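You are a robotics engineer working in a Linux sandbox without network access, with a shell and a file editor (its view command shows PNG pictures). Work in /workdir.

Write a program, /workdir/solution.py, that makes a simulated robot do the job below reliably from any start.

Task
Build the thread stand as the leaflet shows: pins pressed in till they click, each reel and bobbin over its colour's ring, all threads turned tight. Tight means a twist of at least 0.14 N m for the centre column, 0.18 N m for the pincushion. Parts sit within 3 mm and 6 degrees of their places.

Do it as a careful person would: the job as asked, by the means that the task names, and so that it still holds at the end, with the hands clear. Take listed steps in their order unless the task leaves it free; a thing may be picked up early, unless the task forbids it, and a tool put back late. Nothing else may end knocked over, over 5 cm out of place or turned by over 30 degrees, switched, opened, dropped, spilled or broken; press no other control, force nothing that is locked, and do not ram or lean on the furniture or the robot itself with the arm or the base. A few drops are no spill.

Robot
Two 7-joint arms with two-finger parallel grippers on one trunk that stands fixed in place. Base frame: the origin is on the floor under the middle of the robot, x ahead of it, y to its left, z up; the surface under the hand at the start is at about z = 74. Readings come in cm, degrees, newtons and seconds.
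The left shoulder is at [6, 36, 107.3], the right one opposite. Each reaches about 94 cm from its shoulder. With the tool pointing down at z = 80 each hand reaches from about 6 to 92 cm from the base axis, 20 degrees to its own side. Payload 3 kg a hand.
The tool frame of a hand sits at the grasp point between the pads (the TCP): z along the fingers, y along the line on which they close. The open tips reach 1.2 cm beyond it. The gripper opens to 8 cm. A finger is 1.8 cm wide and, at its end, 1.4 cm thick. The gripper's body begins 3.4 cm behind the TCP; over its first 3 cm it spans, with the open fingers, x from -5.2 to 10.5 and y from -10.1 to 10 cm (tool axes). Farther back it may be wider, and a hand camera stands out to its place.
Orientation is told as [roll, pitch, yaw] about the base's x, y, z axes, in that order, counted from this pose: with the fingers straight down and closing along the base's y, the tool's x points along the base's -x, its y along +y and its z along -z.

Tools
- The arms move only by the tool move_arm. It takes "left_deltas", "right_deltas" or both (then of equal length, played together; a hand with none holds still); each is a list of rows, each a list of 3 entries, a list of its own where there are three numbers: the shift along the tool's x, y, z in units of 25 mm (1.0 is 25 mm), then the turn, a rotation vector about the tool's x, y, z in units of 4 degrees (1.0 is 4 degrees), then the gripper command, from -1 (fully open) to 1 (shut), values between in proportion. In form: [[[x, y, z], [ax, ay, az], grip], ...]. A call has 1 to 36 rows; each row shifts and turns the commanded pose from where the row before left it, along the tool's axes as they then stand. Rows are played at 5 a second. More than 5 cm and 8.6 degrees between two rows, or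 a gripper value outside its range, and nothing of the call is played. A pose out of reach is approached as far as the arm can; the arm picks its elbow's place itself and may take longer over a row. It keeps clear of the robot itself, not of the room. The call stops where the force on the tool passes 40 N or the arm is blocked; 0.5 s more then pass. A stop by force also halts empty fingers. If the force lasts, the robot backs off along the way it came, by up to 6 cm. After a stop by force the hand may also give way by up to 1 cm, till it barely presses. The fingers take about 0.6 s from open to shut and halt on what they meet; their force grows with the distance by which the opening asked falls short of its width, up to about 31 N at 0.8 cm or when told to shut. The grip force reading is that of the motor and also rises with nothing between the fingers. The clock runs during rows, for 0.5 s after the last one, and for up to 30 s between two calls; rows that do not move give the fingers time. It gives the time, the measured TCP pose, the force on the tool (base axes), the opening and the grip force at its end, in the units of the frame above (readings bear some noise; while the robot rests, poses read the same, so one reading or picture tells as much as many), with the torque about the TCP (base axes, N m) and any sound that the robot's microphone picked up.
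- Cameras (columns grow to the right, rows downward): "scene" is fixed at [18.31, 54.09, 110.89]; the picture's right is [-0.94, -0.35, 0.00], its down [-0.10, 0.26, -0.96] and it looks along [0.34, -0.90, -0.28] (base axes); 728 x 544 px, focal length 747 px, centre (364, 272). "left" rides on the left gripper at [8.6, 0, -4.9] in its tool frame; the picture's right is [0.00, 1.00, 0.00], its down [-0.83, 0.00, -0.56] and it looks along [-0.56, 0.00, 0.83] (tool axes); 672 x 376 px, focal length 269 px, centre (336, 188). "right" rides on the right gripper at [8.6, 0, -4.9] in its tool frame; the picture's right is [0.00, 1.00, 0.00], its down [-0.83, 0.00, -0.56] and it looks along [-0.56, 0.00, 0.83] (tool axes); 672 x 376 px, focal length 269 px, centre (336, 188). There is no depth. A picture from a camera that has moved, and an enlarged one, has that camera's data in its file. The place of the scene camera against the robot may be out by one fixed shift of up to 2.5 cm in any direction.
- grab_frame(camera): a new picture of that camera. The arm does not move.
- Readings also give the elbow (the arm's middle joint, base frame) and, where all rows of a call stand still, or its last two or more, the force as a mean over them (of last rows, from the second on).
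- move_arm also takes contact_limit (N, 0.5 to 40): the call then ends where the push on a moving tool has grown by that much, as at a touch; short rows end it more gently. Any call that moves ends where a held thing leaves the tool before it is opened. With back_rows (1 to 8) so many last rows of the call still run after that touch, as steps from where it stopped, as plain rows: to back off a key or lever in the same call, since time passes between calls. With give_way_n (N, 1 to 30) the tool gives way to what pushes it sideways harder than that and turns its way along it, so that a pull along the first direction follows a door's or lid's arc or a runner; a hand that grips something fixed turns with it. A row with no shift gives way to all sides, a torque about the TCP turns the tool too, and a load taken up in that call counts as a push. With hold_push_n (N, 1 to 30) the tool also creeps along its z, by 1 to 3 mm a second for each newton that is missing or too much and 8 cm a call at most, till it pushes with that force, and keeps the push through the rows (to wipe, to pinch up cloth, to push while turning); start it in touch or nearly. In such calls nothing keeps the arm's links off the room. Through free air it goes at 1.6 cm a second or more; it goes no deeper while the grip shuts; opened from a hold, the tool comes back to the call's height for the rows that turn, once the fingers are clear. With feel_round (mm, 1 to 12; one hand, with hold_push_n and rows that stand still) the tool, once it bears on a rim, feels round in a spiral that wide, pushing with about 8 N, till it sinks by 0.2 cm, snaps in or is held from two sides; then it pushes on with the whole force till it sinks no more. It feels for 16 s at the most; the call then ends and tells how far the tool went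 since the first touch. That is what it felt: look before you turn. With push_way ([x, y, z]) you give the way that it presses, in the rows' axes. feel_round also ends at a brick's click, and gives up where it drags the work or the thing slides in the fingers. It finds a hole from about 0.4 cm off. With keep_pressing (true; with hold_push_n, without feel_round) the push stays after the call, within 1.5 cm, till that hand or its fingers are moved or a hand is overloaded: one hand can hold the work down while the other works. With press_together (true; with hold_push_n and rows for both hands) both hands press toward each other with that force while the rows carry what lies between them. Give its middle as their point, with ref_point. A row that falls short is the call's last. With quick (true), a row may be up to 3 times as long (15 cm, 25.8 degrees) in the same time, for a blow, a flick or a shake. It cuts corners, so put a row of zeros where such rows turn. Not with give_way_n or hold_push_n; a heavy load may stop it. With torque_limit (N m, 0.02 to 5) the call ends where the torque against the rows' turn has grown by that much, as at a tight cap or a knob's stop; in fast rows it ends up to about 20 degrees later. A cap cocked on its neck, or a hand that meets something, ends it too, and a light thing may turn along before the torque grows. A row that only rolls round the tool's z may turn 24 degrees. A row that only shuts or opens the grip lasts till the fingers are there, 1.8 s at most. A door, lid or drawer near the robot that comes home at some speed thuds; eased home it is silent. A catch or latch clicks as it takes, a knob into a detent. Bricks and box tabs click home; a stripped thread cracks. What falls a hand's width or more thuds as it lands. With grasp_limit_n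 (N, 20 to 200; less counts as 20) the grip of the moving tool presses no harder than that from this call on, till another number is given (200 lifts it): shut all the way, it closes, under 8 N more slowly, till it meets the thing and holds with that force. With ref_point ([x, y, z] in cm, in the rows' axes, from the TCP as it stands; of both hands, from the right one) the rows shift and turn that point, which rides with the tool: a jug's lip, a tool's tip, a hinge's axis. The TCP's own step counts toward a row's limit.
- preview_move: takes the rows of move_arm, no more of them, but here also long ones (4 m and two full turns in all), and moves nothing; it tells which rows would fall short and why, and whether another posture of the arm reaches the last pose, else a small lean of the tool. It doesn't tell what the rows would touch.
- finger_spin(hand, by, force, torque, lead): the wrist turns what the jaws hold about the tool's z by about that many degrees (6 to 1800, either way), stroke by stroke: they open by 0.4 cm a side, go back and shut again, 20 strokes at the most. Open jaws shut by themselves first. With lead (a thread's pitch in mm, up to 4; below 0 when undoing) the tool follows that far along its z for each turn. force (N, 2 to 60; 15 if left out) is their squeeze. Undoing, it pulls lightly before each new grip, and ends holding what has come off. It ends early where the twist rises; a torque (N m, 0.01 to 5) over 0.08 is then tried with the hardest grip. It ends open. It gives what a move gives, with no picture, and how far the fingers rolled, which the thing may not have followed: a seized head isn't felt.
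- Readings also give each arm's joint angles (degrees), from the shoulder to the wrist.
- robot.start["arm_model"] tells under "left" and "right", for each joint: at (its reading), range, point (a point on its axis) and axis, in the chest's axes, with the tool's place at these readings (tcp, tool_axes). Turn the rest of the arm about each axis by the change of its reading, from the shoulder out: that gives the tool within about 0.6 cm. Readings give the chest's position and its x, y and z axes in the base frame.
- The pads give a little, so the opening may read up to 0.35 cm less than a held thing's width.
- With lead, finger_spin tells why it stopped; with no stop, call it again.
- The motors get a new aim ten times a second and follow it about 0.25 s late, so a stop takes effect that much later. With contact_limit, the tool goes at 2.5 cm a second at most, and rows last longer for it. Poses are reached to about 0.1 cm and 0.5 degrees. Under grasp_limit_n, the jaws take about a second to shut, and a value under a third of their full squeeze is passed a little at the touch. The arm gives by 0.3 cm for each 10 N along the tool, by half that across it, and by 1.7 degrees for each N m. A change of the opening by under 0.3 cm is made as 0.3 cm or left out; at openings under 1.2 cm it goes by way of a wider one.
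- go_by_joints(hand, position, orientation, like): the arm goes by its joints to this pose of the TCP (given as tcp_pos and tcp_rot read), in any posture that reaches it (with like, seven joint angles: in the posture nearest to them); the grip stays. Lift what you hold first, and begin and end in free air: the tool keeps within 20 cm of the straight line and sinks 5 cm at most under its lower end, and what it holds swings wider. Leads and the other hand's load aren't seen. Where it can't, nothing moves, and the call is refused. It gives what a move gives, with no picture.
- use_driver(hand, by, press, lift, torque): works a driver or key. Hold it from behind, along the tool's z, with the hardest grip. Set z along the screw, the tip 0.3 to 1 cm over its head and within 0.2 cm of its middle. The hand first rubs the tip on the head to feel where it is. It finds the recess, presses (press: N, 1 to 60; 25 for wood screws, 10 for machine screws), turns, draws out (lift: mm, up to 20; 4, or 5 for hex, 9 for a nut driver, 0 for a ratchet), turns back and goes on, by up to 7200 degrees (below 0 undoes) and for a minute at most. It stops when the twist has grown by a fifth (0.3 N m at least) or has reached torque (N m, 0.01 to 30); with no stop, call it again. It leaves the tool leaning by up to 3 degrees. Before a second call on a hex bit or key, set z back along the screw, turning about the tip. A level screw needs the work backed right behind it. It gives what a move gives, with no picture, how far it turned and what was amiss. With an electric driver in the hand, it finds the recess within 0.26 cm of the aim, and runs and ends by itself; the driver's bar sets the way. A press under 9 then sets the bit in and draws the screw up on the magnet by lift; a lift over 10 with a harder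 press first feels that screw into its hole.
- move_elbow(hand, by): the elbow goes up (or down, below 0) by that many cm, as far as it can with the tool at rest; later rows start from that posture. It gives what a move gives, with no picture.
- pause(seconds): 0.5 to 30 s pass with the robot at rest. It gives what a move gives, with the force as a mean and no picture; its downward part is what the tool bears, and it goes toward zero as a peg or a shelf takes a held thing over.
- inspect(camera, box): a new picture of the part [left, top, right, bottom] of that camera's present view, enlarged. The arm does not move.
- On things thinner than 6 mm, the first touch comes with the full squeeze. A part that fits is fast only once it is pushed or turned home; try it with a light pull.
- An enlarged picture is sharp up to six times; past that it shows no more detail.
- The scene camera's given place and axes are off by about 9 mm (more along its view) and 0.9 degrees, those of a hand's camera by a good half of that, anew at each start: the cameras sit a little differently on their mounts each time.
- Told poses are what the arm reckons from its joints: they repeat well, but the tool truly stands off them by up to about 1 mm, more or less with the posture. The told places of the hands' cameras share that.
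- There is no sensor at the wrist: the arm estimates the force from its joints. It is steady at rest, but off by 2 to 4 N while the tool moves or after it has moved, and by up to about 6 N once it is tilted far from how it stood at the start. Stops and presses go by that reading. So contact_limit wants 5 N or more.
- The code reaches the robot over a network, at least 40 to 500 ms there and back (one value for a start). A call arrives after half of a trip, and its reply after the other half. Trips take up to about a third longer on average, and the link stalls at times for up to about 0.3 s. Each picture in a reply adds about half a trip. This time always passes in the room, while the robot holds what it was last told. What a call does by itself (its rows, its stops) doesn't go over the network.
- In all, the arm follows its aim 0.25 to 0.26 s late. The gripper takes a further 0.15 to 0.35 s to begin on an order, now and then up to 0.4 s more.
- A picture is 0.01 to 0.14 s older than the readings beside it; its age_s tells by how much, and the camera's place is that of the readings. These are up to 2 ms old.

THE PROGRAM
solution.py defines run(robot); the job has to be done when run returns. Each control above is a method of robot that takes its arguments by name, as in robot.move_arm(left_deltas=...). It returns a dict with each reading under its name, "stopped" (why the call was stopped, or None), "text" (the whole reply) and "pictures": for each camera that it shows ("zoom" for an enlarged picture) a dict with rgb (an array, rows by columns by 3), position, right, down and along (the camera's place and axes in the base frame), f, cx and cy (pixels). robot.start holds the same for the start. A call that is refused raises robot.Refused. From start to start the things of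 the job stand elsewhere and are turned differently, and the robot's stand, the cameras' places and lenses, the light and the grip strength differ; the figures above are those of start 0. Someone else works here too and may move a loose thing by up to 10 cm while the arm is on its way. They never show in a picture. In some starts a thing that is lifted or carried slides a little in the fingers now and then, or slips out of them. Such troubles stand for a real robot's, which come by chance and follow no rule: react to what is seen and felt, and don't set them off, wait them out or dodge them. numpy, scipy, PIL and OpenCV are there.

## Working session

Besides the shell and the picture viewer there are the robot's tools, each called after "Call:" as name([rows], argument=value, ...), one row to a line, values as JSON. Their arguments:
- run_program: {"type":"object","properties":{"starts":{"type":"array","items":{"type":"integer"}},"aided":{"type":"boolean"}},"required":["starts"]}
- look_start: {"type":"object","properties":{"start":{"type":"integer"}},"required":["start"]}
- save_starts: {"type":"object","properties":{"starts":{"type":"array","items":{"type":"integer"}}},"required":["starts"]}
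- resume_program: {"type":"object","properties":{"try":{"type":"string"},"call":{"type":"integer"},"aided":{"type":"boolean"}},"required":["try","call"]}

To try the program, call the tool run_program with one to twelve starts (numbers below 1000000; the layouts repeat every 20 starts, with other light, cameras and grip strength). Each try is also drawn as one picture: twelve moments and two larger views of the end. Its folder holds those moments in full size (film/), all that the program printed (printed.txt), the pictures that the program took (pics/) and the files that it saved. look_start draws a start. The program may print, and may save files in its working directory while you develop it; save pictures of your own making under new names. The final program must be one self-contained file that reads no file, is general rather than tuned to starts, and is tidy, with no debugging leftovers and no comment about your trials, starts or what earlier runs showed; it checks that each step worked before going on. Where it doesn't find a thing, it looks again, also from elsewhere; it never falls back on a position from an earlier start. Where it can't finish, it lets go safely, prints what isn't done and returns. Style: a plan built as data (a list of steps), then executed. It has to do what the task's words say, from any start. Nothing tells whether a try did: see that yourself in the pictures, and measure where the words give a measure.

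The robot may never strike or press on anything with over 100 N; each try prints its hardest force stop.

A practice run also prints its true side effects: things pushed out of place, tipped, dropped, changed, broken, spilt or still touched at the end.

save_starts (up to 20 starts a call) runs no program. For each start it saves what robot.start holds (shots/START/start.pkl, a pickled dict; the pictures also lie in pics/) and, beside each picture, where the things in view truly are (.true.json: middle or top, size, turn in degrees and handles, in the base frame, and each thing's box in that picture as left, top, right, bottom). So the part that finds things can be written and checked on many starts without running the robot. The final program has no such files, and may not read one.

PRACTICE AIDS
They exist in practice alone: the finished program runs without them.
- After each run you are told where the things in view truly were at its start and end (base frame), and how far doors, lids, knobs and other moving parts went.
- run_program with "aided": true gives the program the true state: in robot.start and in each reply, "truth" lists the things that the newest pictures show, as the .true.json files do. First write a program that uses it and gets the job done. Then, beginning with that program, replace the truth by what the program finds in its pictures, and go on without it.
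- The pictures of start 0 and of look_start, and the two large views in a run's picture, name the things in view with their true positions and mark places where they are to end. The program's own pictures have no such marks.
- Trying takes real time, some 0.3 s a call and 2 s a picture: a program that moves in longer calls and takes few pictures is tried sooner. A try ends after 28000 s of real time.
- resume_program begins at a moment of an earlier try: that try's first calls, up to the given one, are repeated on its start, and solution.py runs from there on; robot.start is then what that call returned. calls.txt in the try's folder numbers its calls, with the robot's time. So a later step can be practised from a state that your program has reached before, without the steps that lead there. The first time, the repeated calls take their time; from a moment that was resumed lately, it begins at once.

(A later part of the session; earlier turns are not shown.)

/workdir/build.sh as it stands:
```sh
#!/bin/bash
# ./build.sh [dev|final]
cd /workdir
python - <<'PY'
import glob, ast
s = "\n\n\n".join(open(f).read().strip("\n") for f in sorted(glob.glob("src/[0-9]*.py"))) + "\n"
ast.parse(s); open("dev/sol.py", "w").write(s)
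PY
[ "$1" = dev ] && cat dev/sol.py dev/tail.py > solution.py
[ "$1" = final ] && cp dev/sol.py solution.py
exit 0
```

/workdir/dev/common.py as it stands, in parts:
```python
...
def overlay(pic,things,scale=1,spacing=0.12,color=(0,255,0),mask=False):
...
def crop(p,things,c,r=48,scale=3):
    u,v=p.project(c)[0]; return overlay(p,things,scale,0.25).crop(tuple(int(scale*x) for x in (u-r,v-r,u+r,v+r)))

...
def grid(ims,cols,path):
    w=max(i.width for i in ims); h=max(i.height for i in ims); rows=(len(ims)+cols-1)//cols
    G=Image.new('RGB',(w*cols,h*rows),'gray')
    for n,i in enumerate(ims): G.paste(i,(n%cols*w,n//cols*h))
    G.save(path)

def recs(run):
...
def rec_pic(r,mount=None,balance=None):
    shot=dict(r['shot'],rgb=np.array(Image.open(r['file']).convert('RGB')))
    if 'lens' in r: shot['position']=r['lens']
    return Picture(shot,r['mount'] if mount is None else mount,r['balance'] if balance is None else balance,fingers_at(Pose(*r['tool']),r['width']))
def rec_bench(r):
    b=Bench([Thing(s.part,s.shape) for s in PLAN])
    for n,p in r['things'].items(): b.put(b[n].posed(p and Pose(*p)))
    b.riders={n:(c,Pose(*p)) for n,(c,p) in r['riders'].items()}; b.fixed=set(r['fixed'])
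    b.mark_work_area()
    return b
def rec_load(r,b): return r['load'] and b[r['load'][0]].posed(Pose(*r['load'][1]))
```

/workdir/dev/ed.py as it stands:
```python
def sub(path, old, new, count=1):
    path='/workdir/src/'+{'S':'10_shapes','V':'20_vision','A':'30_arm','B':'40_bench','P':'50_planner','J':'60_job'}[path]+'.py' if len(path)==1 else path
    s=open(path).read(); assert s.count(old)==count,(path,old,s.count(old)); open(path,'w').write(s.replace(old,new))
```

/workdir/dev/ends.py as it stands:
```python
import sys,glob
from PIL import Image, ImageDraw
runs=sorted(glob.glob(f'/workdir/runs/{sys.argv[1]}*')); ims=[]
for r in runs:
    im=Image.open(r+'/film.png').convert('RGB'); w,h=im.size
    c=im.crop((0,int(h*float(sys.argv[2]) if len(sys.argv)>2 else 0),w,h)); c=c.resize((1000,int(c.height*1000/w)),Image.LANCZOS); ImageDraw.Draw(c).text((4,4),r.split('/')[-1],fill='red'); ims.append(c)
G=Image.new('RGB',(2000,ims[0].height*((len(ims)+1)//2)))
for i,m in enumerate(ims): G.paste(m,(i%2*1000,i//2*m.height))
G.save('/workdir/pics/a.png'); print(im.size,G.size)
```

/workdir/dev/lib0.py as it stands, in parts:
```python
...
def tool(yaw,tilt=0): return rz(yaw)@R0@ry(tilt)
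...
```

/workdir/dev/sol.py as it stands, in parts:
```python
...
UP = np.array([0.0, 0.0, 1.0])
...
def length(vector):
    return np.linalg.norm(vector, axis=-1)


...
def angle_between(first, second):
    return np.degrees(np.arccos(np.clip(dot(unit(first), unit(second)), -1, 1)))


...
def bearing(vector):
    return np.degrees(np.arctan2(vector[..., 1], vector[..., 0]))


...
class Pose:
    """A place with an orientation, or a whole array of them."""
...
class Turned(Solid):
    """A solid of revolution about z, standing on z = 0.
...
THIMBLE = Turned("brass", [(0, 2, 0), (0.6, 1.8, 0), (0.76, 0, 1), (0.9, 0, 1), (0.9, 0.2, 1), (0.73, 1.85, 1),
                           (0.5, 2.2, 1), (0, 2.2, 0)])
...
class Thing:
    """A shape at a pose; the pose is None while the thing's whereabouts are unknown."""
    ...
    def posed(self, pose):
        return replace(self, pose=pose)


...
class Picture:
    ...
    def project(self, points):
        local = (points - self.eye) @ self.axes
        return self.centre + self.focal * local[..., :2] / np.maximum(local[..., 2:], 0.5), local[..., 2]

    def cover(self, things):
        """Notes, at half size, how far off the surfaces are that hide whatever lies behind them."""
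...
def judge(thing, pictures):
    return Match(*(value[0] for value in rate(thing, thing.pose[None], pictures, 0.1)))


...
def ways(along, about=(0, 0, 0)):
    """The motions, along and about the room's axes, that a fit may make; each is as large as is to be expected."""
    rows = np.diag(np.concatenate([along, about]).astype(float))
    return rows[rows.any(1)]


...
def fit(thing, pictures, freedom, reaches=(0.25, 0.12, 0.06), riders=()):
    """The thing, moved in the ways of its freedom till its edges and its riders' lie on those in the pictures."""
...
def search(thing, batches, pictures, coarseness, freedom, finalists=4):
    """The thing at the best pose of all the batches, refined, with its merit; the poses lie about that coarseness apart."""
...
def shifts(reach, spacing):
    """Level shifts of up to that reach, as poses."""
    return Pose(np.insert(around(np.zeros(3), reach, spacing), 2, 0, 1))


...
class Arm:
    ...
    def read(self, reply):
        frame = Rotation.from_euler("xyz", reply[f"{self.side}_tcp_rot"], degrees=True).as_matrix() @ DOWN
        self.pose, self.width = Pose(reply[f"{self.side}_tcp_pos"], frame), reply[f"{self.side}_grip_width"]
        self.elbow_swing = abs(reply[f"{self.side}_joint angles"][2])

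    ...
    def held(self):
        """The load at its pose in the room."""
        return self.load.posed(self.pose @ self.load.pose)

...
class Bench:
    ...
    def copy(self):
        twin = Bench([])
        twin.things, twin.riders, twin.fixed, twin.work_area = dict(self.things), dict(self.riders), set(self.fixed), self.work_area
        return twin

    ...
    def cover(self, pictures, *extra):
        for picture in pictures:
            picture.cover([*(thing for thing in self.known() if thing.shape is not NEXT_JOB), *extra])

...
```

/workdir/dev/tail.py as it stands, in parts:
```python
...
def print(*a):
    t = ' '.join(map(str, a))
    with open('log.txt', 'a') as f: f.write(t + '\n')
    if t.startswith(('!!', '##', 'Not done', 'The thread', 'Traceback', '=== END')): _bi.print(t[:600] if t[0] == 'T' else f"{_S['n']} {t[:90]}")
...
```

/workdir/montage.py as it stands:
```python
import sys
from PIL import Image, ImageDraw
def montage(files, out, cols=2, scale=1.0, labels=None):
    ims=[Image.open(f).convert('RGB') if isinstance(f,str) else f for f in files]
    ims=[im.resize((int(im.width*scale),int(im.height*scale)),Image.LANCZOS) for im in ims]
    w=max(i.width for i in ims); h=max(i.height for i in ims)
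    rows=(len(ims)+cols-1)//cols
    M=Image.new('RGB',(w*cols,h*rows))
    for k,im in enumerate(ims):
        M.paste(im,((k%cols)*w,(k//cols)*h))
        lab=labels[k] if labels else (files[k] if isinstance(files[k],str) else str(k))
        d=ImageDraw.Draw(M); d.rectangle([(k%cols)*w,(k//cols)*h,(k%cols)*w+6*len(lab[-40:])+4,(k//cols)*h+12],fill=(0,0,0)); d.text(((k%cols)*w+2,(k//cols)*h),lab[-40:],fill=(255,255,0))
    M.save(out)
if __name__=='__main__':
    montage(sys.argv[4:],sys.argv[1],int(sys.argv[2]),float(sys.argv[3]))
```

```bash
cd /workdir && cat dev/t87.py && cat dev/common.py && cat dev/tail.py && grep -n "thimble" runs/041_start85/log.txt | head -40
```

```text
from common import *
np.set_printoptions(precision=2,suppress=True,linewidth=220)
run=sys.argv[1]; RR=recs(run); ims=[]
for k in map(int,sys.argv[2:]):
    r=RR[k]; b=rec_bench(r); tool=Pose(*r['tool']); n=rec_load(r,b); held=n.posed(tool@n.pose); pic=rec_pic(r); b.cover([pic],held)
    poses=shifts(0.6,0.1)@held.pose
    s1=search(held,[poses],[pic],0.12,ways((0.1,0.1,0)),2); s2=search(held,map(poses.raised,spread(-0.9,0.6,0.15)),[pic],0.12,ways((0.1,0.1,0.2)),2)
    print(k,np.array(judge(held,[pic])),[(round(sc,2),s.centre-held.centre,np.array(judge(s,[pic]))) for s,sc in (s1,s2)])
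    ims+=[overlay(pic,[t],1,0.06) for t in (held,s1[0],s2[0])]
grid(ims,3,'/workdir/pics/a.png')
import sys,time,pickle,glob,os; sys.path.insert(0,'/workdir/dev'); sys.path.insert(0,'/workdir')
from sol import *
from PIL import Image, ImageDraw
from montage import montage
def overlay(pic,things,scale=1,spacing=0.12,color=(0,255,0),mask=False):
    rgb=np.float32(pic.raw)
    if mask:
        near=np.min(list(pic.layers.values()),0).repeat(2,0).repeat(2,1)[:pic.size[1],:pic.size[0]]; rgb[np.isfinite(near)]*=0.6
    im=Image.fromarray(np.clip(rgb,0,255).astype(np.uint8)).resize(tuple(int(v*scale) for v in pic.size),Image.LANCZOS); d=ImageDraw.Draw(im)
    for t in things:
        if t is None or t.pose is None or not hasattr(t.shape,'marks'): continue
        m=t.shape.marks(t.pose,pic.eye,spacing); W=t.pose.at(m.points)
        px,dep=pic.project(W); ok=pic.shows(W,t.name)
        for (u,v),w,o in zip((px+0.5)*scale,m.weights,ok):
            if o: d.point([u,v],fill=color if w>0.9 else (255,0,255))
    return im
SH={'centre column':COLUMN,'reel pin':PIN,'thimble':THIMBLE,'button dish':DISH,'pincushion':CUSHION}
for h in RINGS: SH[h+' reel']=reel_shape(h); SH[h+' bobbin']=bobbin_shape(h)
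def truth_thing(t):
    n=t['name']; c=np.array(t['centre'],float); sh=SH.get(n)
    if sh is None: return None
    fr=turn('z',t['yaw'])@turn('y',t['tilt'])
    o=c-fr@sh.middle
    if t['tilt']==0 and abs(o[2]-74)<0.15: o[2]=74
    return Thing(n,sh,Pose(o,fr))
def load(f):
    D=pickle.load(open(f,'rb')); w=8 if '009_' in f else 0
    D['pics']=[(k,Picture(s,np.zeros(6),(1,1,1),fingers_at(Pose(*tp),w))) for k,s,tp in D['shots']]
    return D
def loadcal(f):
    D=load(f); mount,bal=pickle.load(open(f.replace('data.pkl','cal.pkl'),'rb'))
    for k,p in D['pics']: p.remount(mount); p.rebalance(bal)
    D['W']={n:Pose(o,fr) for n,o,fr in pickle.load(open(f.replace('data.pkl','world.pkl'),'rb'))}
    D['P']=lambda *ks:[p for k,p in D['pics'] if k in ks]
    return D
def crop(p,things,c,r=48,scale=3):
    u,v=p.project(c)[0]; return overlay(p,things,scale,0.25).crop(tuple(int(scale*x) for x in (u-r,v-r,u+r,v+r)))

def plan_view(b,marks=(),title='',k=6):
    im=Image.new('RGB',(90*k,70*k),'white'); d=ImageDraw.Draw(im)
    xy=lambda p:((25-p[1])*k,(97-p[0])*k)
    for t in b.known():
        for p in t.skin:
            g=int(np.clip((p[2]-74)*20,0,255)); d.point(xy(p),fill=(g,100,255-g))
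    for p in marks:
        u,v=xy(p); d.ellipse([u-3,v-3,u+3,v+3],outline='red')
    d.text((3,3),title,fill='black'); return im
def grid(ims,cols,path):
    w=max(i.width for i in ims); h=max(i.height for i in ims); rows=(len(ims)+cols-1)//cols
    G=Image.new('RGB',(w*cols,h*rows),'gray')
    for n,i in enumerate(ims): G.paste(i,(n%cols*w,n//cols*h))
    G.save(path)

def recs(run):
    import json
    run=glob.glob(f'/workdir/runs/{run}*')[0]; out={}
    for r in pickle.load(open(run+'/recs.pkl','rb')):
        r['dir']=run; out[r['n']]=r
    files={}
    for j in glob.glob(run+'/pics/*.json'):
        if 'true' in j: continue
        d=json.load(open(j)); files[(tuple(d['position']),round(d['f'],1),d.get('age_s'))]=j[:-5]+'.png'
    for r in out.values():
        s=r['shot']; r['file']=files.get((tuple(s['position']),round(s['f'],1),s.get('age_s')))
    return out
def rec_pic(r,mount=None,balance=None):
    shot=dict(r['shot'],rgb=np.array(Image.open(r['file']).convert('RGB')))
    if 'lens' in r: shot['position']=r['lens']
    return Picture(shot,r['mount'] if mount is None else mount,r['balance'] if balance is None else balance,fingers_at(Pose(*r['tool']),r['width']))
def rec_bench(r):
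    b=Bench([Thing(s.part,s.shape) for s in PLAN])
    for n,p in r['things'].items(): b.put(b[n].posed(p and Pose(*p)))
    b.riders={n:(c,Pose(*p)) for n,(c,p) in r['riders'].items()}; b.fixed=set(r['fixed'])
    b.mark_work_area()
    return b
def rec_load(r,b): return r['load'] and b[r['load'][0]].posed(Pose(*r['load'][1]))


# ================= DEV TAIL
import time as _time, pickle as _pickle, traceback as _tb, os as _os, re as _re
from PIL import Image as _Im, ImageDraw as _Dr
np.set_printoptions(precision=2, suppress=True, linewidth=200)
_S = dict(n=0, t=0, t0=_time.time(), job=None, pend=[], pics=0, truth={}, recs=[])
import builtins as _bi
def print(*a):
    t = ' '.join(map(str, a))
    with open('log.txt', 'a') as f: f.write(t + '\n')
    if t.startswith(('!!', '##', 'Not done', 'The thread', 'Traceback', '=== END')): _bi.print(t[:600] if t[0] == 'T' else f"{_S['n']} {t[:90]}")
def _f(v, d=2): return '[' + ' '.join(f'{x:.{d}f}' for x in np.ravel(v)) + ']'
def _tilt(t): return np.degrees(np.arctan2(t.frame[2, 0], -t.frame[2, 2]))
def _p(p): return 'None' if p is None else f'{_f(p.origin)} ax{_f(p.axis)}'
def _flush():
    job = _S['job']
    for n, tag, pic, arm, tool in _S['pend']:
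        things = [t for t in job.bench.known() if hasattr(t.shape, 'marks')]
        if arm.load: things.append(arm.load.posed(tool @ arm.load.pose))
        k = 1.5
        im = _Im.fromarray(np.clip(pic.raw, 0, 255).astype(np.uint8)).resize(tuple(int(v * k) for v in pic.size), _Im.LANCZOS); d = _Dr.Draw(im)
        for t in things:
            m = t.shape.marks(t.pose, pic.eye, 0.15); W = t.pose.at(m.points)
            px, _ = pic.project(W); ok = pic.shows(W, t.name)
            for (u, v), w in zip((px[ok] + 0.5) * k, m.weights[ok]): d.point([u, v], fill=(0, 255, 0) if w > 0.9 else (255, 0, 255))
        d.text((3, 3), f'{n} {tag}', fill=(255, 255, 255))
        im.save(f'o{n:03d}.jpg', quality=85)
    _S['pend'] = []
class _Robot:
    def __init__(s, r): s._r = r; s.start = r.start; s.Refused = r.Refused
    def __getattr__(s, name):
        def call(**kw):
            if name not in ('grab_frame', 'inspect'): _flush()
            _S['n'] += 1
            r = getattr(s._r, name)(**kw)
            for t in r.get('truth', []) or []: _S['truth'][t['name']] = t
            if r.get('truth'): _S['tlist'] = r['truth']
            if name in ('grab_frame', 'inspect'):
                _S['shot'] = {k: v for k, v in list(r['pictures'].values())[0].items() if k != 'rgb'}
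                return r
            side = 'left' if 'left_deltas' in kw or kw.get('hand') == 'left' else 'right' if name != 'pause' else _S['job'].arm.side
            rows = len(kw.get(side + '_deltas', [])); opts = {k: v for k, v in kw.items() if 'deltas' not in k and k != 'hand'}
            extra = [l for l in r['text'].split('\n') if not _re.match(r'(t|left_\w+( angles)?|right_\w+( angles)?|chest \w+):', l) and "picture" not in l and l.strip() and "mean force" not in l and "allow a turn" not in l and "stops so far" not in l]
            print(f"  {_S['n']:3d} t{r.get('t', 0):.0f} {side[0]} {name[:6]}{rows or ''} {opts or ''} {_f(r[side + '_tcp_pos'])} {_f(r[side + '_tcp_rot'], 1)} F{_f(r[side + '_ft_force'], 0)} w{r[side + '_grip_width']:.2f} J{_f(r[side + '_joint angles'], 0)} {' | '.join(extra)[:400].replace('the force on the tool changed by as much as was asked', 'touch').split('; the commanded')[0]}")
            return r
        return call
def _wrap(cls, name, show=None):
    old = getattr(cls, name)
    def new(self, *a, **k):
        t0 = _time.time(); r = old(self, *a, **k)
        print(f'   {name}', show(self, r, *a) if show else '', f'({_time.time() - t0:.0f}s)' if _time.time() - t0 > 3 else '')
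        return r
    setattr(cls, name, new)
_init = Job.__init__
def _i(self, robot): _init(self, robot); _S['job'] = self
Job.__init__ = _i
_look = Job.look
def _l(self, points=None):
    pic = _look(self, points); import sys
    tag = sys._getframe(1).f_code.co_name + '/' + sys._getframe(2).f_code.co_name
    _S['pend'].append((_S['n'], tag, pic, self.arm, self.arm.pose)); print(f"  {_S['n']:3d} picture {tag}")
    dump = lambda p: None if p is None else (np.array(p.origin), np.array(p.frame))
    a = self.arm; b = self.bench
    _S['recs'].append(dict(n=_S['n'], tag=tag, shot=_S['shot'], lens=pic.told.origin, side=a.side, mount=a.mount, balance=a.balance, tool=dump(a.pose), width=a.width,
        load=a.load and (a.load.name, dump(a.load.pose)), things={n: dump(t.pose) for n, t in b.things.items()},
        riders={n: (c, dump(p)) for n, (c, p) in b.riders.items()}, fixed=set(b.fixed), truth=dict(_S['truth']), tlist=_S.get('tlist'), note=_S.get('note')))
    return pic
Job.look = _l
_wrap(Bench, 'seek', lambda s, r, n, *a: f'{n} {r} {_p(s[n].pose)}' + (f' {_f(judge(s[n], a[0]))}' if r else ''))
_wrap(Bench, 'refit', lambda s, r, n, *a: f'{n} {r} {_p(s[n].pose)} {_f(judge(s[n], a[0]))}')
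_wrap(Bench, 'track_stand', lambda s, r, p: f"{r} {_f(s['base'].pose.origin)} {bearing(s['base'].pose.frame[:, 0]):.1f} " + ' '.join(_f(np.array(judge(s[n], [p]))[[0, 2]]) for n in ('base', *s.riders) if judge(s[n], [p]).shown > 0.2))
_wrap(Job, 'calibrate_camera', lambda s, r, *a: f"{s.arm.side} {_f(s.arm.mount)} {_f(s.arm.balance)} base {_f(s.bench['base'].pose.origin)} {bearing(s.bench['base'].pose.frame[:, 0]):.1f}")
_wrap(Job, 'measure_load', lambda s, r, p: f'{"SLID " if r else ""}{_p(s.arm.load.pose)} {_f(judge(s.arm.load.posed(s.arm.pose @ s.arm.load.pose), [p]))}')
_wrap(Job, 'pick', lambda s, r, t: f'{t.part.name} held {_p(s.arm.load.pose)}')
_wrap(Job, 'lower', lambda s, r, g, gap: f'{r} above {s.above(g):.2f} lead {g.lead:.2f} gap {gap:.2f} foot {_f((turn("z", -yaw_of(s.arm.pose)) @ (s.arm.held().pose.origin - g.pose.origin))[:2])} load {_f(s.arm.load.pose.origin)}')
_wrap(Planner, 'next_move', lambda s, t, p, g: t and (f'SHOVE {t.arm.side} {_f(t.start.origin)} to {_f(t.end.origin)} yaw {wrapped(yaw_of(t.start)):.0f} tilt {_tilt(t.start):.0f}' if isinstance(t, Shove) else f"{'PINCH ' if t.grip.top is None else ''}{t.part.name} {t.arm.side} cost {t.cost:.1f} yaw {wrapped(yaw_of(t.pick)):.0f} tilt {_tilt(t.pick):.0f} roll {roll_of(t.pick):.0f} {'direct' if t.goal is g else 'RELAY ' + _p(t.goal.pose)}"))
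_co = Job.fit_part
def _c(self, step):
    print(f"=== {step.part} call {_S['n']} wall {_time.time() - _S['t0']:.0f}")
    return _co(self, step)
Job.fit_part = _c
_ti = Trouble.__init__
Trouble.__init__ = lambda s, m: _ti(s, '!! ' + m)
_run = run
def run(robot):
    try: _run(_Robot(robot))
    except Exception: print(_tb.format_exc())
    _flush(); _pickle.dump(_S['recs'], open('recs.pkl', 'wb'))
    print(f"=== END calls {_S['n']} wall {_time.time() - _S['t0']:.0f}")
39:   seek thimble True [42.70 -42.00 74.00] ax[0.00 0.00 1.00] [0.86 0.78 5.00] (4s)
406:=== thimble call 262 wall 888
407:   next_move thimble right cost 7.7 yaw 120 tilt -22 roll 0 direct 
411:   refit thimble True [42.83 -42.15 74.00] ax[0.00 0.00 1.00] [0.84 0.86 1.00] 
417:   pick thimble held [0.88 -0.00 2.26] ax[-0.37 0.00 -0.93] (11s)
423:!! the thimble has shifted in the fingers
424:=== thimble call 274 wall 929
433:   seek thimble True [43.32 -24.16 74.00] ax[0.00 0.00 1.00] [0.89 0.88 3.00] 
438:   refit thimble True [43.33 -24.17 74.00] ax[0.00 0.00 1.00] [0.95 0.89 2.00] 
439:   next_move thimble right cost 8.2 yaw 150 tilt 32 roll 0 direct 
442:   refit thimble True [43.35 -24.17 74.00] ax[0.00 -0.00 1.00] [0.88 0.95 1.00] 
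447:   pick thimble held [-1.32 -0.00 2.16] ax[0.53 -0.00 -0.85] (8s)
```

```bash
cd /workdir && export OMP_NUM_THREADS=1 OPENBLAS_NUM_THREADS=1 && cat > dev/t90.py <<'E'
from common import *
np.set_printoptions(precision=2,suppress=True,linewidth=220)
ims=[]
for run in sorted(glob.glob('/workdir/runs/04[01]_*')):
    run=os.path.basename(run)
    RR=recs(run)
    for k,r in RR.items():
        if r['tag'].startswith('line_up') and r['load'] and r['load'][0]=='thimble':
            b=rec_bench(r); tool=Pose(*r['tool']); n=rec_load(r,b); held=n.posed(tool@n.pose); pic=rec_pic(r); b.cover([pic],held)
            s1=search(held,[shifts(0.6,0.1)@held.pose],[pic],0.12,ways((0.1,0.1,0)),2)[0]
            u,v=pic.project(s1.centre)[0]; rr=pic.focal*1.7/length(s1.centre-pic.eye); sc=130/rr
            im=overlay(pic,[s1],sc,0.12).crop(tuple(int(sc*x) for x in (u-rr,v-rr,u+rr,v+rr)))
            ImageDraw.Draw(im).text((2,2),f"{run} {k} el {angle_between(pic.eye-s1.centre,UP):.0f}")
            ims.append(im); break
grid(ims,4,'/workdir/pics/a.png')
E
cd dev && python t90.py
```

```text
(no output)
```

View /workdir/pics/a.png

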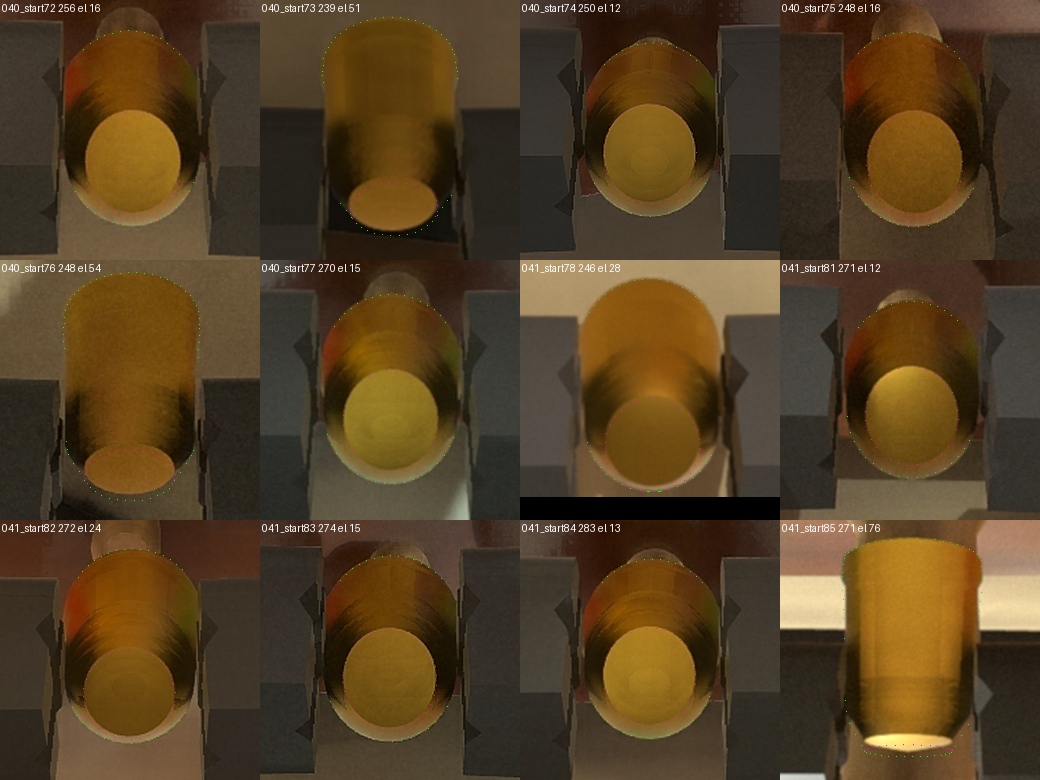

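```bash
cd /workdir && export OMP_NUM_THREADS=1 OPENBLAS_NUM_THREADS=1 && cat > dev/t91.py <<'E'
from common import *
np.set_printoptions(precision=2,suppress=True,linewidth=220)
items=[]
for run in sorted(glob.glob('/workdir/runs/04[01]_*')+glob.glob('/workdir/runs/037_*')):
    run=os.path.basename(run)
    RR=recs(run)
    for k,r in RR.items():
        if r['tag'].startswith('line_up') and r['load'] and r['load'][0]=='thimble':
            b=rec_bench(r); tool=Pose(*r['tool']); n=rec_load(r,b); held=n.posed(tool@n.pose); pic=rec_pic(r); b.cover([pic],held)
            items.append((run,k,held,pic,angle_between(pic.eye-held.centre,UP))); break
print([round(i[4]) for i in items])
def shape(H,rt,rs,zs,rk=0.9,zk=0.2):
    return Turned("brass", [(0, 2, 0), (0.6, 1.8, 0), (0.76, 0, 1), (0.9, 0, 1), (0.9, zk, 1)]+([(rk,zk+0.01,1)] if rk<0.89 else [])+[ (rs, zs, 1),(rt, H, 1), (0, H, 0)])
for p in [(2.2,.5,.73,1.85),(2.15,.5,.73,1.8),(2.1,.5,.73,1.8),(2.1,.5,.73,1.75),(2.1,.48,.73,1.75),(2.15,.48,.73,1.8),(2.15,.48,.73,1.75),(2.2,.47,.73,1.8),(2.2,.48,.72,1.8),(2.2,.48,.75,1.7),(2.2,.48,.74,1.8,.85,.25)]:
    sh=shape(*p); out=[]
    for run,k,held,pic,el in items:
        h=Thing(held.name,sh,held.pose)
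        s=fit(h,[pic],ways((0.1,0.1,0)),(0.2,0.1,0.05)); out.append(judge(s,[pic]).edges)
    print(p,np.mean(out).round(3),np.array(out))
E
cd dev && python t91.py; grep -h -i thimble -A6 ../shots/0/*/*scene*.true.json 2>/dev/null | head -30 || true
```

```text
[75, 25, 59, 30, 53, 16, 16, 51, 12, 16, 54, 15, 28, 12, 24, 15, 13, 76]
(2.2, 0.5, 0.73, 1.85) 0.656 [0.71 0.75 0.68 0.33 0.88 0.6  0.56 0.86 0.63 0.56 0.84 0.64 0.67 0.61 0.6  0.61 0.64 0.61]
(2.15, 0.5, 0.73, 1.8) 0.682 [0.82 0.74 0.78 0.32 0.92 0.59 0.56 0.86 0.63 0.57 0.9  0.65 0.68 0.63 0.61 0.61 0.62 0.77]
(2.1, 0.5, 0.73, 1.8) 0.689 [0.81 0.74 0.77 0.33 0.9  0.62 0.56 0.85 0.63 0.59 0.9  0.67 0.71 0.63 0.63 0.62 0.66 0.79]
(2.1, 0.5, 0.73, 1.75) 0.686 [0.82 0.75 0.82 0.38 0.9  0.59 0.57 0.87 0.61 0.58 0.89 0.67 0.68 0.61 0.62 0.58 0.62 0.79]
(2.1, 0.48, 0.73, 1.75) 0.681 [0.81 0.76 0.83 0.38 0.89 0.56 0.54 0.86 0.6  0.57 0.9  0.65 0.68 0.58 0.65 0.59 0.61 0.79]
(2.15, 0.48, 0.73, 1.8) 0.674 [0.81 0.73 0.77 0.32 0.91 0.57 0.55 0.85 0.63 0.56 0.91 0.63 0.67 0.61 0.6  0.61 0.63 0.76]
(2.15, 0.48, 0.73, 1.75) 0.675 [0.82 0.75 0.79 0.37 0.92 0.53 0.55 0.86 0.62 0.52 0.9  0.63 0.67 0.6  0.62 0.59 0.63 0.77]
(2.2, 0.47, 0.73, 1.8) 0.649 [0.73 0.72 0.71 0.32 0.88 0.57 0.53 0.84 0.62 0.54 0.86 0.62 0.67 0.59 0.59 0.6  0.62 0.66]
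(2.2, 0.48, 0.72, 1.8) 0.657 [0.73 0.76 0.7  0.35 0.9  0.57 0.57 0.84 0.63 0.53 0.86 0.63 0.7  0.62 0.58 0.59 0.64 0.65]
(2.2, 0.48, 0.75, 1.7) 0.711 [0.71 0.85 0.69 0.33 0.89 0.65 0.65 0.87 0.72 0.63 0.85 0.74 0.76 0.69 0.69 0.69 0.72 0.66]
(2.2, 0.48, 0.74, 1.8, 0.85, 0.25) 0.601 [0.57 0.69 0.65 0.35 0.76 0.53 0.52 0.77 0.57 0.5  0.74 0.62 0.68 0.59 0.61 0.55 0.59 0.51]
{"time_s": 0.0, "things": [{"name": "stand base", "centre": [46.0, -26.5, 75.8], "size": [19.0, 13.2, 3.7], "yaw": -90.0, "tilt": 0, "foot_top_z": [74.0, 77.7], "box": [322, 319, 462, 402]}, {"name": "red reel", "centre": [36.3, -7.9, 76.1], "size": [3.2, 3.2, 4.2], "yaw": 138.0, "tilt": 0, "foot_top_z": [74.0, 78.2], "box": [416, 404, 451, 460]}, {"name": "red bobbin", "centre": [42.3, -3.5, 74.6], "size": [2.1, 2.1, 1.2], "yaw": 121.0, "tilt": 0, "foot_top_z": [74.0, 75.2], "box": [346, 446, 369, 469]}, {"name": "yellow reel", "centre": [53.7, -13.3, 76.1], "size": [3.2, 3.2, 4.2], "yaw": 90.0, "tilt": 0, "foot_top_z": [74.0, 78.2], "box": [276, 359, 306, 407]}, {"name": "yellow bobbin", "centre": [42.2, -11.5, 74.6], "size": [2.1, 2.1, 1.2], "yaw": 82.0, "tilt": 0, "foot_top_z": [74.0, 75.2], "box": [375, 410, 395, 430]}, {"name": "blue reel", "centre": [60.7, 9.6, 76.1], "size": [3.2, 3.2, 4.2], "yaw": 173.0, "tilt": 0, "foot_top_z": [74.0, 78.2], "box": [77, 447, 122, 511]}, {"name": "blue bobbin", "centre": [33.8, -33.5, 74.6], "size": [2.1, 2.1, 1.2], "yaw": 58.0, "tilt": 0, "foot_top_z": [74.0, 75.2], "box": [496, 346, 513, 361]}, {"name": "green reel", "centre": [35.8, 0.4, 76.1], "size": [3.2, 3.2, 4.2], "yaw": -91.0, "tilt": 0, "foot_top_z": [74.0, 78.2], "box": [393, 445, 432, 510]}, {"name": "green bobbin", "centre": [44.7, -39.9, 74.6], "size": [2.1, 2.1, 1.2], "yaw": 132.0, "tilt": 0, "foot_top_z":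 [74.0, 75.2], "box": [426, 320, 441, 326]}, {"name": "thimble", "centre": [43.3, -57.0, 75.1], "size": [1.8, 1.8, 2.2], "yaw": 34.0, "tilt": 0, "foot_top_z": [74.0, 76.2], "box": [464, 281, 476, 297]}, {"name": "button dish", "centre": [48.6, -48.4, 74.9], "size": [9.6, 9.6, 1.8], "yaw": 3.0, "tilt": 0, "foot_top_z": [74.0, 75.8], "box": [390, 287, 455, 318]}, {"name": "reel pin", "centre": [49.5, 3.5, 78.4], "size": [1.6, 1.6, 7.6], "yaw": 90.0, "tilt": 0, "foot_top_z": [74.5, 82.2], "box": [242, 402, 261, 476]}, {"name": "reel pin", "centre": [49.5, -1.5, 78.4], "size": [1.6, 1.6, 7.6], "yaw": 90.0, "tilt": 0, "foot_top_z": [74.5, 82.2], "box": [268, 379, 286, 449]}, {"name": "reel pin", "centre": [49.5, -6.5, 78.4], "size": [1.6, 1.6, 7.6], "yaw": 90.0, "tilt": 0, "foot_top_z": [74.5, 82.2], "box": [292, 359, 308, 425]}, {"name": "reel pin", "centre": [49.5, -11.5, 78.4], "size": [1.6, 1.6, 7.6], "yaw": 90.0, "tilt": 0, "foot_top_z": [74.5, 82.2], "box": [312, 341, 327, 403]}, {"name": "centre column", "centre": [36.0, -40.5, 75.6], "size": [3.2, 3.2, 10.2], "yaw": -46.0, "tilt": 90, "foot_top_z": [74.0, 77.2], "box": [474, 306, 530, 349]}]}
```

```bash
cd /workdir && export OMP_NUM_THREADS=1 OPENBLAS_NUM_THREADS=1 && python - <<'E'
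s=open('dev/t91.py').read()
s=s[:s.index('def shape')]+'''
items=[i for n,i in enumerate(items) if n in (0,1,2,4,5,7,10,12,14,17)]
def shape(H,rt,rs,zs,r0,zk):
    return Turned("brass", [(0, 2, 0), (0.6, 1.8, 0), (0.76, 0, 1), (r0, 0, 1), (r0, zk, 1), (rs, zs, 1),(rt, H, 1), (0, H, 0)])
def score(p):
    sh=shape(*p); out=[]
    for run,k,held,pic,el in items:
        s=fit(Thing(held.name,sh,held.pose),[pic],ways((0.1,0.1,0)),(0.2,0.1,0.05)); out.append(judge(s,[pic]).edges)
    return np.array(out)
p=np.array([2.13,.5,.75,1.7,.9,.2]); best=score(p); print(p,best.mean())
for rnd in range(3):
    for i,d in enumerate([.03,.015,.015,.06,.015,.08]):
        for sg in (1,-1):
            q=p.copy(); q[i]+=sg*d; sc=score(q)
            if sc.mean()>best.mean()+0.002: p,best=q,sc; print(p.round(3).tolist(),best.mean().round(3),best,flush=True); break
'''
open('dev/t92.py','w').write(s)
E
cd dev && time python t92.py
```

```text
[75, 25, 59, 30, 53, 16, 16, 51, 12, 16, 54, 15, 28, 12, 24, 15, 13, 76]
[2.13 0.5  0.75 1.7  0.9  0.2 ] 0.7942966743623703
[2.13, 0.5, 0.75, 1.76, 0.9, 0.2] 0.798 [0.83 0.83 0.72 0.91 0.64 0.86 0.9  0.77 0.71 0.8 ]
[2.13, 0.5, 0.75, 1.76, 0.9, 0.12] 0.807 [0.83 0.86 0.72 0.91 0.62 0.88 0.9  0.8  0.73 0.81]
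[2.13, 0.5, 0.75, 1.7, 0.9, 0.12] 0.816 [0.83 0.88 0.75 0.91 0.67 0.93 0.9  0.79 0.69 0.81]
real	0m22.607s
user	0m21.868s
sys	0m0.196s
```

```bash
cd /workdir && export OMP_NUM_THREADS=1 OPENBLAS_NUM_THREADS=1 && cp -r src old/src_ctx11 && cat > dev/e.py <<'E'
from ed import sub
sub('S','''(0.9, 0.2, 1), (0.73, 1.85, 1),
                           (0.5, 2.2, 1), (0, 2.2, 0)])''','''(0.9, 0.12, 1), (0.75, 1.7, 1),
                           (0.5, 2.14, 1), (0, 2.14, 0)])''')
E
cd dev && python e.py && cd .. && ./build.sh dev && cd dev && python t87.py 041_start85 271 && python - <<'E'
from common import *
print(THIMBLE.tipping_angle, THIMBLE.hub_height, bearing(THIMBLE.lying[:,2]), THIMBLE.lying[:,2])
E
```

```text
271 [0.76 0.93 0.89] [(np.float64(0.74), array([-0.11,  0.01,  0.  ]), array([0.78, 0.94, 0.8 ])), (np.float64(0.77), array([-0.21,  0.01, -0.04]), array([0.8 , 0.94, 0.8 ]))]
37.032284871448454 2.14 0.0 [0.9998477  0.         0.01745241]
```

Call:
run_program(starts=[86,87,88,89,90,91])

```text
start 86: the program ran to its end; ended at 1101 s after 301 calls; force stops 0; side effects: none; picture: runs/042_start86/film.png
truly, at the start (base frame, cm): stand base middle [60.9, -22.6, 75.8], turned -95.0 degrees; red reel middle [51.7, 11.1, 76.1], turned -138.0 degrees; red bobbin middle [51.1, 3.7, 74.6], turned 14.0 degrees; yellow reel middle [58.1, 14.3, 76.1], turned 144.0 degrees; yellow bobbin middle [81.9, 6.0, 74.6], turned 119.0 degrees; blue reel middle [55.4, -4.0, 76.1], turned -113.0 degrees; blue bobbin middle [53.6, -46.6, 74.6], turned -172.0 degrees; green reel middle [76.9, -23.7, 76.1], turned 145.0 degrees; green bobbin middle [49.2, -29.4, 74.6], turned -103.0 degrees; thimble middle [49.8, -19.1, 75.1], turned 139.0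 degrees; button dish middle [65.8, -44.5, 74.9], turned -18.0 degrees; reel pin middle [64.5, 8.5, 78.4], turned 90.0 degrees; reel pin middle [64.5, 3.5, 78.4], turned 90.0 degrees; reel pin middle [64.5, -1.5, 78.4], turned 90.0 degrees; reel pin middle [64.5, -6.5, 78.4], turned 90.0 degrees; centre column middle [46.1, -38.0, 75.6], turned -173.0 degrees
truly, at the end (base frame, cm): stand base middle [60.9, -22.6, 75.8], turned -95.0 degrees; red reel middle [58.0, -16.0, 78.6], turned -133.0 degrees; red bobbin middle [57.9, -16.0, 81.3], turned 18.0 degrees; yellow reel middle [65.1, -16.7, 78.6], turned 169.0 degrees; yellow bobbin middle [65.1, -16.7, 81.3], turned 25.0 degrees; blue reel middle [64.0, -29.1, 78.6], turned -108.0 degrees; blue bobbin middle [63.9, -29.1, 81.3], turned -159.0 degrees; green reel middle [56.8, -28.5, 78.6], turned 159.0 degrees; green bobbin middle [56.8, -28.4, 81.3], turned -71.0 degrees; thimble middle [56.3, -22.2, 77.3], turned 152.0 degrees; button dish middle [60.9, -22.5, 85.6], turned -13.0 degrees; reel pin middle [57.9, -16.1, 79.0], turned 92.0 degrees; reel pin middle [65.1, -16.8, 79.0], turned 95.0 degrees; reel pin middle [63.9, -29.1, 79.0], turned 93.0 degrees; reel pin middle [56.8, -28.4, 79.0], turned 96.0 degrees; centre column middle [60.9, -22.6, 81.3], turned 82.0 degrees
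The thread stand is built.
301 === END calls 301 wall 1111

start 87: the program ran to its end; ended at 1113 s after 312 calls; force stops 0; side effects: none; picture: runs/042_start87/film.png
truly, at the start (base frame, cm): stand base middle [66.4, -19.6, 75.8], turned 83.0 degrees; red reel middle [42.8, -9.8, 76.1], turned -110.0 degrees; red bobbin middle [42.0, -31.6, 74.6], turned -9.0 degrees; yellow reel middle [71.6, -3.5, 76.1], turned -70.0 degrees; yellow bobbin middle [50.4, -18.8, 74.6], turned 57.0 degrees; blue reel middle [78.8, 8.2, 76.1], turned -82.0 degrees; blue bobbin middle [50.8, -9.2, 74.6], turned 138.0 degrees; green reel middle [51.8, 1.3, 76.1], turned 6.0 degrees; green bobbin middle [43.7, -17.9, 74.6], turned -130.0 degrees; thimble middle [42.0, -36.2, 75.1], turned 164.0 degrees; button dish middle [54.7, -40.4, 74.9], turned 80.0 degrees; reel pin middle [59.5, 8.5, 78.4], turned 90.0 degrees; reel pin middle [59.5, 3.5, 78.4], turned 90.0 degrees; reel pin middle [59.5, -1.5, 78.4], turned 90.0 degrees; reel pin middle [59.5, -6.5, 78.4], turned 90.0 degrees; centre column middle [46.5, -26.4, 75.6], turned 2.0 degrees
truly, at the end (base frame, cm): stand base middle [66.4, -19.6, 75.8], turned 83.0 degrees; red reel middle [69.2, -26.3, 78.6], turned -107.0 degrees; red bobbin middle [69.2, -26.2, 81.3], turned -7.0 degrees; yellow reel middle [62.0, -25.3, 78.6], turned -88.0 degrees; yellow bobbin middle [62.1, -25.3, 81.3], turned 59.0 degrees; blue reel middle [63.7, -13.0, 78.6], turned -179.0 degrees; blue bobbin middle [63.6, -12.9, 81.3], turned 139.0 degrees; green reel middle [70.8, -14.0, 78.6], turned 9.0 degrees; green bobbin middle [70.8, -13.9, 81.3], turned -128.0 degrees; thimble middle [71.1, -20.3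, 77.3], turned 136.0 degrees; button dish middle [66.4, -19.7, 85.6], turned 83.0 degrees; reel pin middle [69.2, -26.2, 79.0], turned 82.0 degrees; reel pin middle [62.1, -25.3, 79.0], turned 94.0 degrees; reel pin middle [63.7, -13.0, 79.0], turned 92.0 degrees; reel pin middle [70.8, -13.9, 79.0], turned 92.0 degrees; centre column middle [66.4, -19.6, 81.3], turned -66.0 degrees
The thread stand is built.
312 === END calls 312 wall 1091

start 88: the program ran to its end; ended at 1075 s after 314 calls; force stops 0; side effects: none; picture: runs/042_start88/film.png
truly, at the start (base frame, cm): stand base middle [65.2, -24.8, 75.8], turned -90.0 degrees; red reel middle [72.3, 2.6, 76.1], turned 5.0 degrees; red bobbin middle [59.4, -46.6, 74.6], turned -86.0 degrees; yellow reel middle [53.4, -26.9, 76.1], turned -112.0 degrees; yellow bobbin middle [52.9, -20.5, 74.6], turned -111.0 degrees; blue reel middle [50.3, 9.7, 76.1], turned -122.0 degrees; blue bobbin middle [45.9, -24.2, 74.6], turned 77.0 degrees; green reel middle [60.0, -3.5, 76.1], turned 15.0 degrees; green bobbin middle [46.2, -14.4, 74.6], turned 35.0 degrees; thimble middle [50.8, -55.1, 75.1], turned 147.0 degrees; button dish middle [72.0, -42.5, 74.9], turned 177.0 degrees; reel pin middle [64.5, 3.5, 78.4], turned 90.0 degrees; reel pin middle [64.5, -1.5, 78.4], turned 90.0 degrees; reel pin middle [64.5, -6.5, 78.4], turned 90.0 degrees; reel pin middle [64.5, -11.5, 78.4], turned 90.0 degrees; centre column middle [53.6, -45.9, 75.6], turned 94.0 degrees
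truly, at the end (base frame, cm): stand base middle [65.2, -24.8, 75.8], turned -90.0 degrees; red reel middle [61.6, -18.7, 78.6], turned 5.0 degrees; red bobbin middle [61.6, -18.7, 81.3], turned -86.0 degrees; yellow reel middle [68.8, -18.6, 78.6], turned -112.0 degrees; blue reel middle [68.9, -31.1, 78.6], turned -131.0 degrees; blue bobbin middle [68.9, -31.0, 81.3], turned 77.0 degrees; green reel middle [61.7, -31.1, 78.6], turned 15.0 degrees; green bobbin middle [61.6, -31.1, 81.3], turned 34.0 degrees; thimble middle [60.5, -24.8, 77.3], turned 127.0 degrees; button dish middle [65.2, -24.9, 85.6], turned 177.0 degrees; reel pin middle [61.6, -18.6, 79.0], turned 91.0 degrees; reel pin middle [68.8, -31.0, 79.0], turned 92.0 degrees; reel pin middle [61.6, -31.0, 79.0], turned 130.0 degrees; centre column middle [65.2, -24.8, 81.3], turned -76.0 degrees; pincushion middle [65.2, -24.8, 87.7], turned 64.0 degrees
The thread stand is built.
314 === END calls 314 wall 1089

start 89: the program ran to its end; ended at 1187 s after 324 calls; force stops 0; side effects: none; picture: runs/042_start89/film.png
truly, at the start (base frame, cm): stand base middle [50.3, -20.3, 75.8], turned -90.0 degrees; red reel middle [38.1, 3.4, 76.1], turned -6.0 degrees; red bobbin middle [38.3, -3.0, 74.6], turned 80.0 degrees; yellow reel middle [48.9, 8.4, 76.1], turned -106.0 degrees; yellow bobbin middle [62.3, -28.5, 74.6], turned 159.0 degrees; blue reel middle [46.7, -3.0, 76.1], turned 157.0 degrees; blue bobbin middle [38.3, -12.4, 74.6], turned 119.0 degrees; green reel middle [61.2, 4.0, 76.1], turned 99.0 degrees; green bobbin middle [44.0, -44.9, 74.6], turned -77.0 degrees; thimble middle [46.9, -35.3, 75.1], turned 140.0 degrees; button dish middle [57.2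, -39.4, 74.9], turned -21.0 degrees; reel pin middle [54.5, 8.5, 78.4], turned 90.0 degrees; reel pin middle [54.5, 3.5, 78.4], turned 90.0 degrees; reel pin middle [54.5, -1.5, 78.4], turned 90.0 degrees; reel pin middle [54.5, -6.5, 78.4], turned 90.0 degrees; centre column middle [63.9, -16.0, 75.6], turned -101.0 degrees
truly, at the end (base frame, cm): stand base middle [50.3, -20.3, 75.8], turned -90.0 degrees; red reel middle [46.7, -14.1, 78.6], turned -2.0 degrees; red bobbin middle [46.7, -14.1, 81.3], turned 80.0 degrees; yellow reel middle [53.8, -14.0, 78.6], turned -105.0 degrees; yellow bobbin middle [53.8, -14.1, 81.3], turned 160.0 degrees; blue reel middle [54.0, -26.5, 78.6], turned 168.0 degrees; blue bobbin middle [54.0, -26.5, 81.3], turned 138.0 degrees; green reel middle [46.7, -26.5, 78.6], turned 98.0 degrees; green bobbin middle [46.7, -26.5, 81.3], turned -76.0 degrees; thimble middle [45.6, -20.3, 77.3], turned 12.0 degrees; button dish middle [50.3, -20.2, 85.6], turned -24.0 degrees; reel pin middle [46.6, -14.1, 79.0], turned 92.0 degrees; reel pin middle [53.8, -14.0, 79.0], turned 89.0 degrees; reel pin middle [54.0, -26.4, 79.0], turned 91.0 degrees; reel pin middle [46.8, -26.5, 79.0], turned 89.0 degrees; centre column middle [50.3, -20.3, 81.3], turned 123.0 degrees
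181 !! not in the expected place: red reel
The thread stand is built.
324 === END calls 324 wall 1146

start 90: the program ran to its end; ended at 1125 s after 309 calls; force stops 0; side effects: none; picture: runs/042_start90/film.png
truly, at the start (base frame, cm): stand base middle [56.0, -21.5, 75.8], turned -90.0 degrees; red reel middle [45.5, -3.8, 76.1], turned -34.0 degrees; red bobbin middle [40.7, 12.6, 74.6], turned 10.0 degrees; yellow reel middle [42.4, -19.5, 76.1], turned 69.0 degrees; yellow bobbin middle [67.2, -15.1, 74.6], turned 165.0 degrees; blue reel middle [54.8, 6.2, 76.1], turned -95.0 degrees; blue bobbin middle [55.0, 11.6, 74.6], turned 177.0 degrees; green reel middle [66.4, -28.8, 76.1], turned -179.0 degrees; green bobbin middle [50.7, -47.0, 74.6], turned -104.0 degrees; thimble middle [70.3, -23.8, 75.1], turned 74.0 degrees; button dish middle [62.3, -40.7, 74.9], turned -52.0 degrees; reel pin middle [59.5, 8.5, 78.4], turned 90.0 degrees; reel pin middle [59.5, 3.5, 78.4], turned 90.0 degrees; reel pin middle [59.5, -1.5, 78.4], turned 90.0 degrees; reel pin middle [59.5, -6.5, 78.4], turned 90.0 degrees; centre column middle [41.2, -32.1, 75.6], turned -12.0 degrees
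truly, at the end (base frame, cm): stand base middle [56.0, -21.5, 75.8], turned -90.0 degrees; red reel middle [52.5, -15.2, 78.6], turned -35.0 degrees; red bobbin middle [52.5, -15.3, 81.3], turned 10.0 degrees; yellow reel middle [59.6, -15.4, 78.6], turned 79.0 degrees; blue reel middle [59.5, -27.7, 78.6], turned -95.0 degrees; blue bobbin middle [59.6, -27.6, 81.3], turned -163.0 degrees; green reel middle [52.3, -27.7, 78.6], turned 151.0 degrees; green bobbin middle [52.4, -27.7, 81.3], turned -126.0 degrees; thimble middle [51.3, -21.5, 77.3], turned 43.0 degrees; button dish middle [55.9, -21.5, 85.6], turned -53.0 degrees; reel pin middle [59.6, -27.7, 79.0], turned 91.0 degrees; reel pin middle [52.4, -27.7, 79.0], turned 89.0 degrees; centre column middle [56.0, -21.5, 81.3], turned -48.0 degrees; pincushion middle [56.0, -21.5, 87.7], turned 113.0 degrees; iron handle middle [55.0, 44.2, 83.1], turned -90.0 degrees; handle nut middle [55.0, 38.5, 86.7], turned -90.0 degrees
The thread stand is built.
309 === END calls 309 wall 1089

start 91: the program ran to its end; ended at 1062 s after 301 calls; force stops 0; side effects: none; picture: runs/042_start91/film.png
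truly, at the start (base frame, cm): stand base middle [63.4, -35.0, 75.8], turned -113.0 degrees; red reel middle [47.7, -4.5, 76.1], turned -76.0 degrees; red bobbin middle [73.3, -54.8, 74.6], turned -4.0 degrees; yellow reel middle [39.3, 0.6, 76.1], turned -51.0 degrees; yellow bobbin middle [53.0, -2.4, 74.6], turned -139.0 degrees; blue reel middle [55.3, 4.9, 76.1], turned 152.0 degrees; blue bobbin middle [65.5, -13.7, 74.6], turned 120.0 degrees; green reel middle [50.2, -38.0, 76.1], turned 92.0 degrees; green bobbin middle [39.4, -25.7, 74.6], turned -145.0 degrees; thimble middle [42.9, -42.7, 75.1], turned -155.0 degrees; button dish middle [57.0, -57.6, 74.9], turned -175.0 degrees; reel pin middle [59.5, -1.5, 78.4], turned 90.0 degrees; reel pin middle [59.5, -6.5, 78.4], turned 90.0 degrees; reel pin middle [59.5, -11.5, 78.4], turned 90.0 degrees; reel pin middle [59.5, -16.5, 78.4], turned 90.0 degrees; centre column middle [47.9, -22.6, 75.6], turned -119.0 degrees
truly, at the end (base frame, cm): stand base middle [63.4, -35.0, 75.8], turned -113.0 degrees; red reel middle [62.5, -27.9, 78.6], turned -79.0 degrees; red bobbin middle [62.4, -28.0, 81.3], turned 1.0 degrees; yellow reel middle [69.0, -30.7, 78.6], turned -54.0 degrees; blue reel middle [64.2, -42.1, 78.6], turned -161.0 degrees; blue bobbin middle [64.3, -42.1, 81.3], turned 87.0 degrees; green reel middle [57.5, -39.3, 78.6], turned 59.0 degrees; green bobbin middle [57.6, -39.4, 81.3], turned -149.0 degrees; thimble middle [59.1, -33.2, 77.3], turned -99.0 degrees; button dish middle [63.4, -35.1, 85.6], turned -179.0 degrees; reel pin middle [62.5, -28.0, 79.0], turned 87.0 degrees; reel pin middle [69.1, -30.7, 79.0], turned 89.0 degrees; reel pin middle [64.3, -42.2, 79.0], turned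 86.0 degrees; reel pin middle [57.6, -39.3, 79.0], turned 86.0 degrees; centre column middle [63.4, -35.0, 81.3], turned 139.0 degrees; pincushion middle [63.4, -35.0, 87.7], turned 113.0 degrees
The thread stand is built.
301 === END calls 301 wall 1093
```

```bash
cd /workdir && export OMP_NUM_THREADS=1 OPENBLAS_NUM_THREADS=1 && for d in runs/042_*; do echo $d $(grep -c snap $d/log.txt) $(grep -c "finger.*torque" $d/log.txt) $(grep -c "^===" $d/log.txt); done; python dev/ends.py 042 0.6
```

```text
runs/042_start86 4 6 19
runs/042_start87 4 6 18
runs/042_start88 4 5 19
runs/042_start89 4 5 20
runs/042_start90 4 6 19
runs/042_start91 4 5 18
(1280, 1000) (2000, 936)
```

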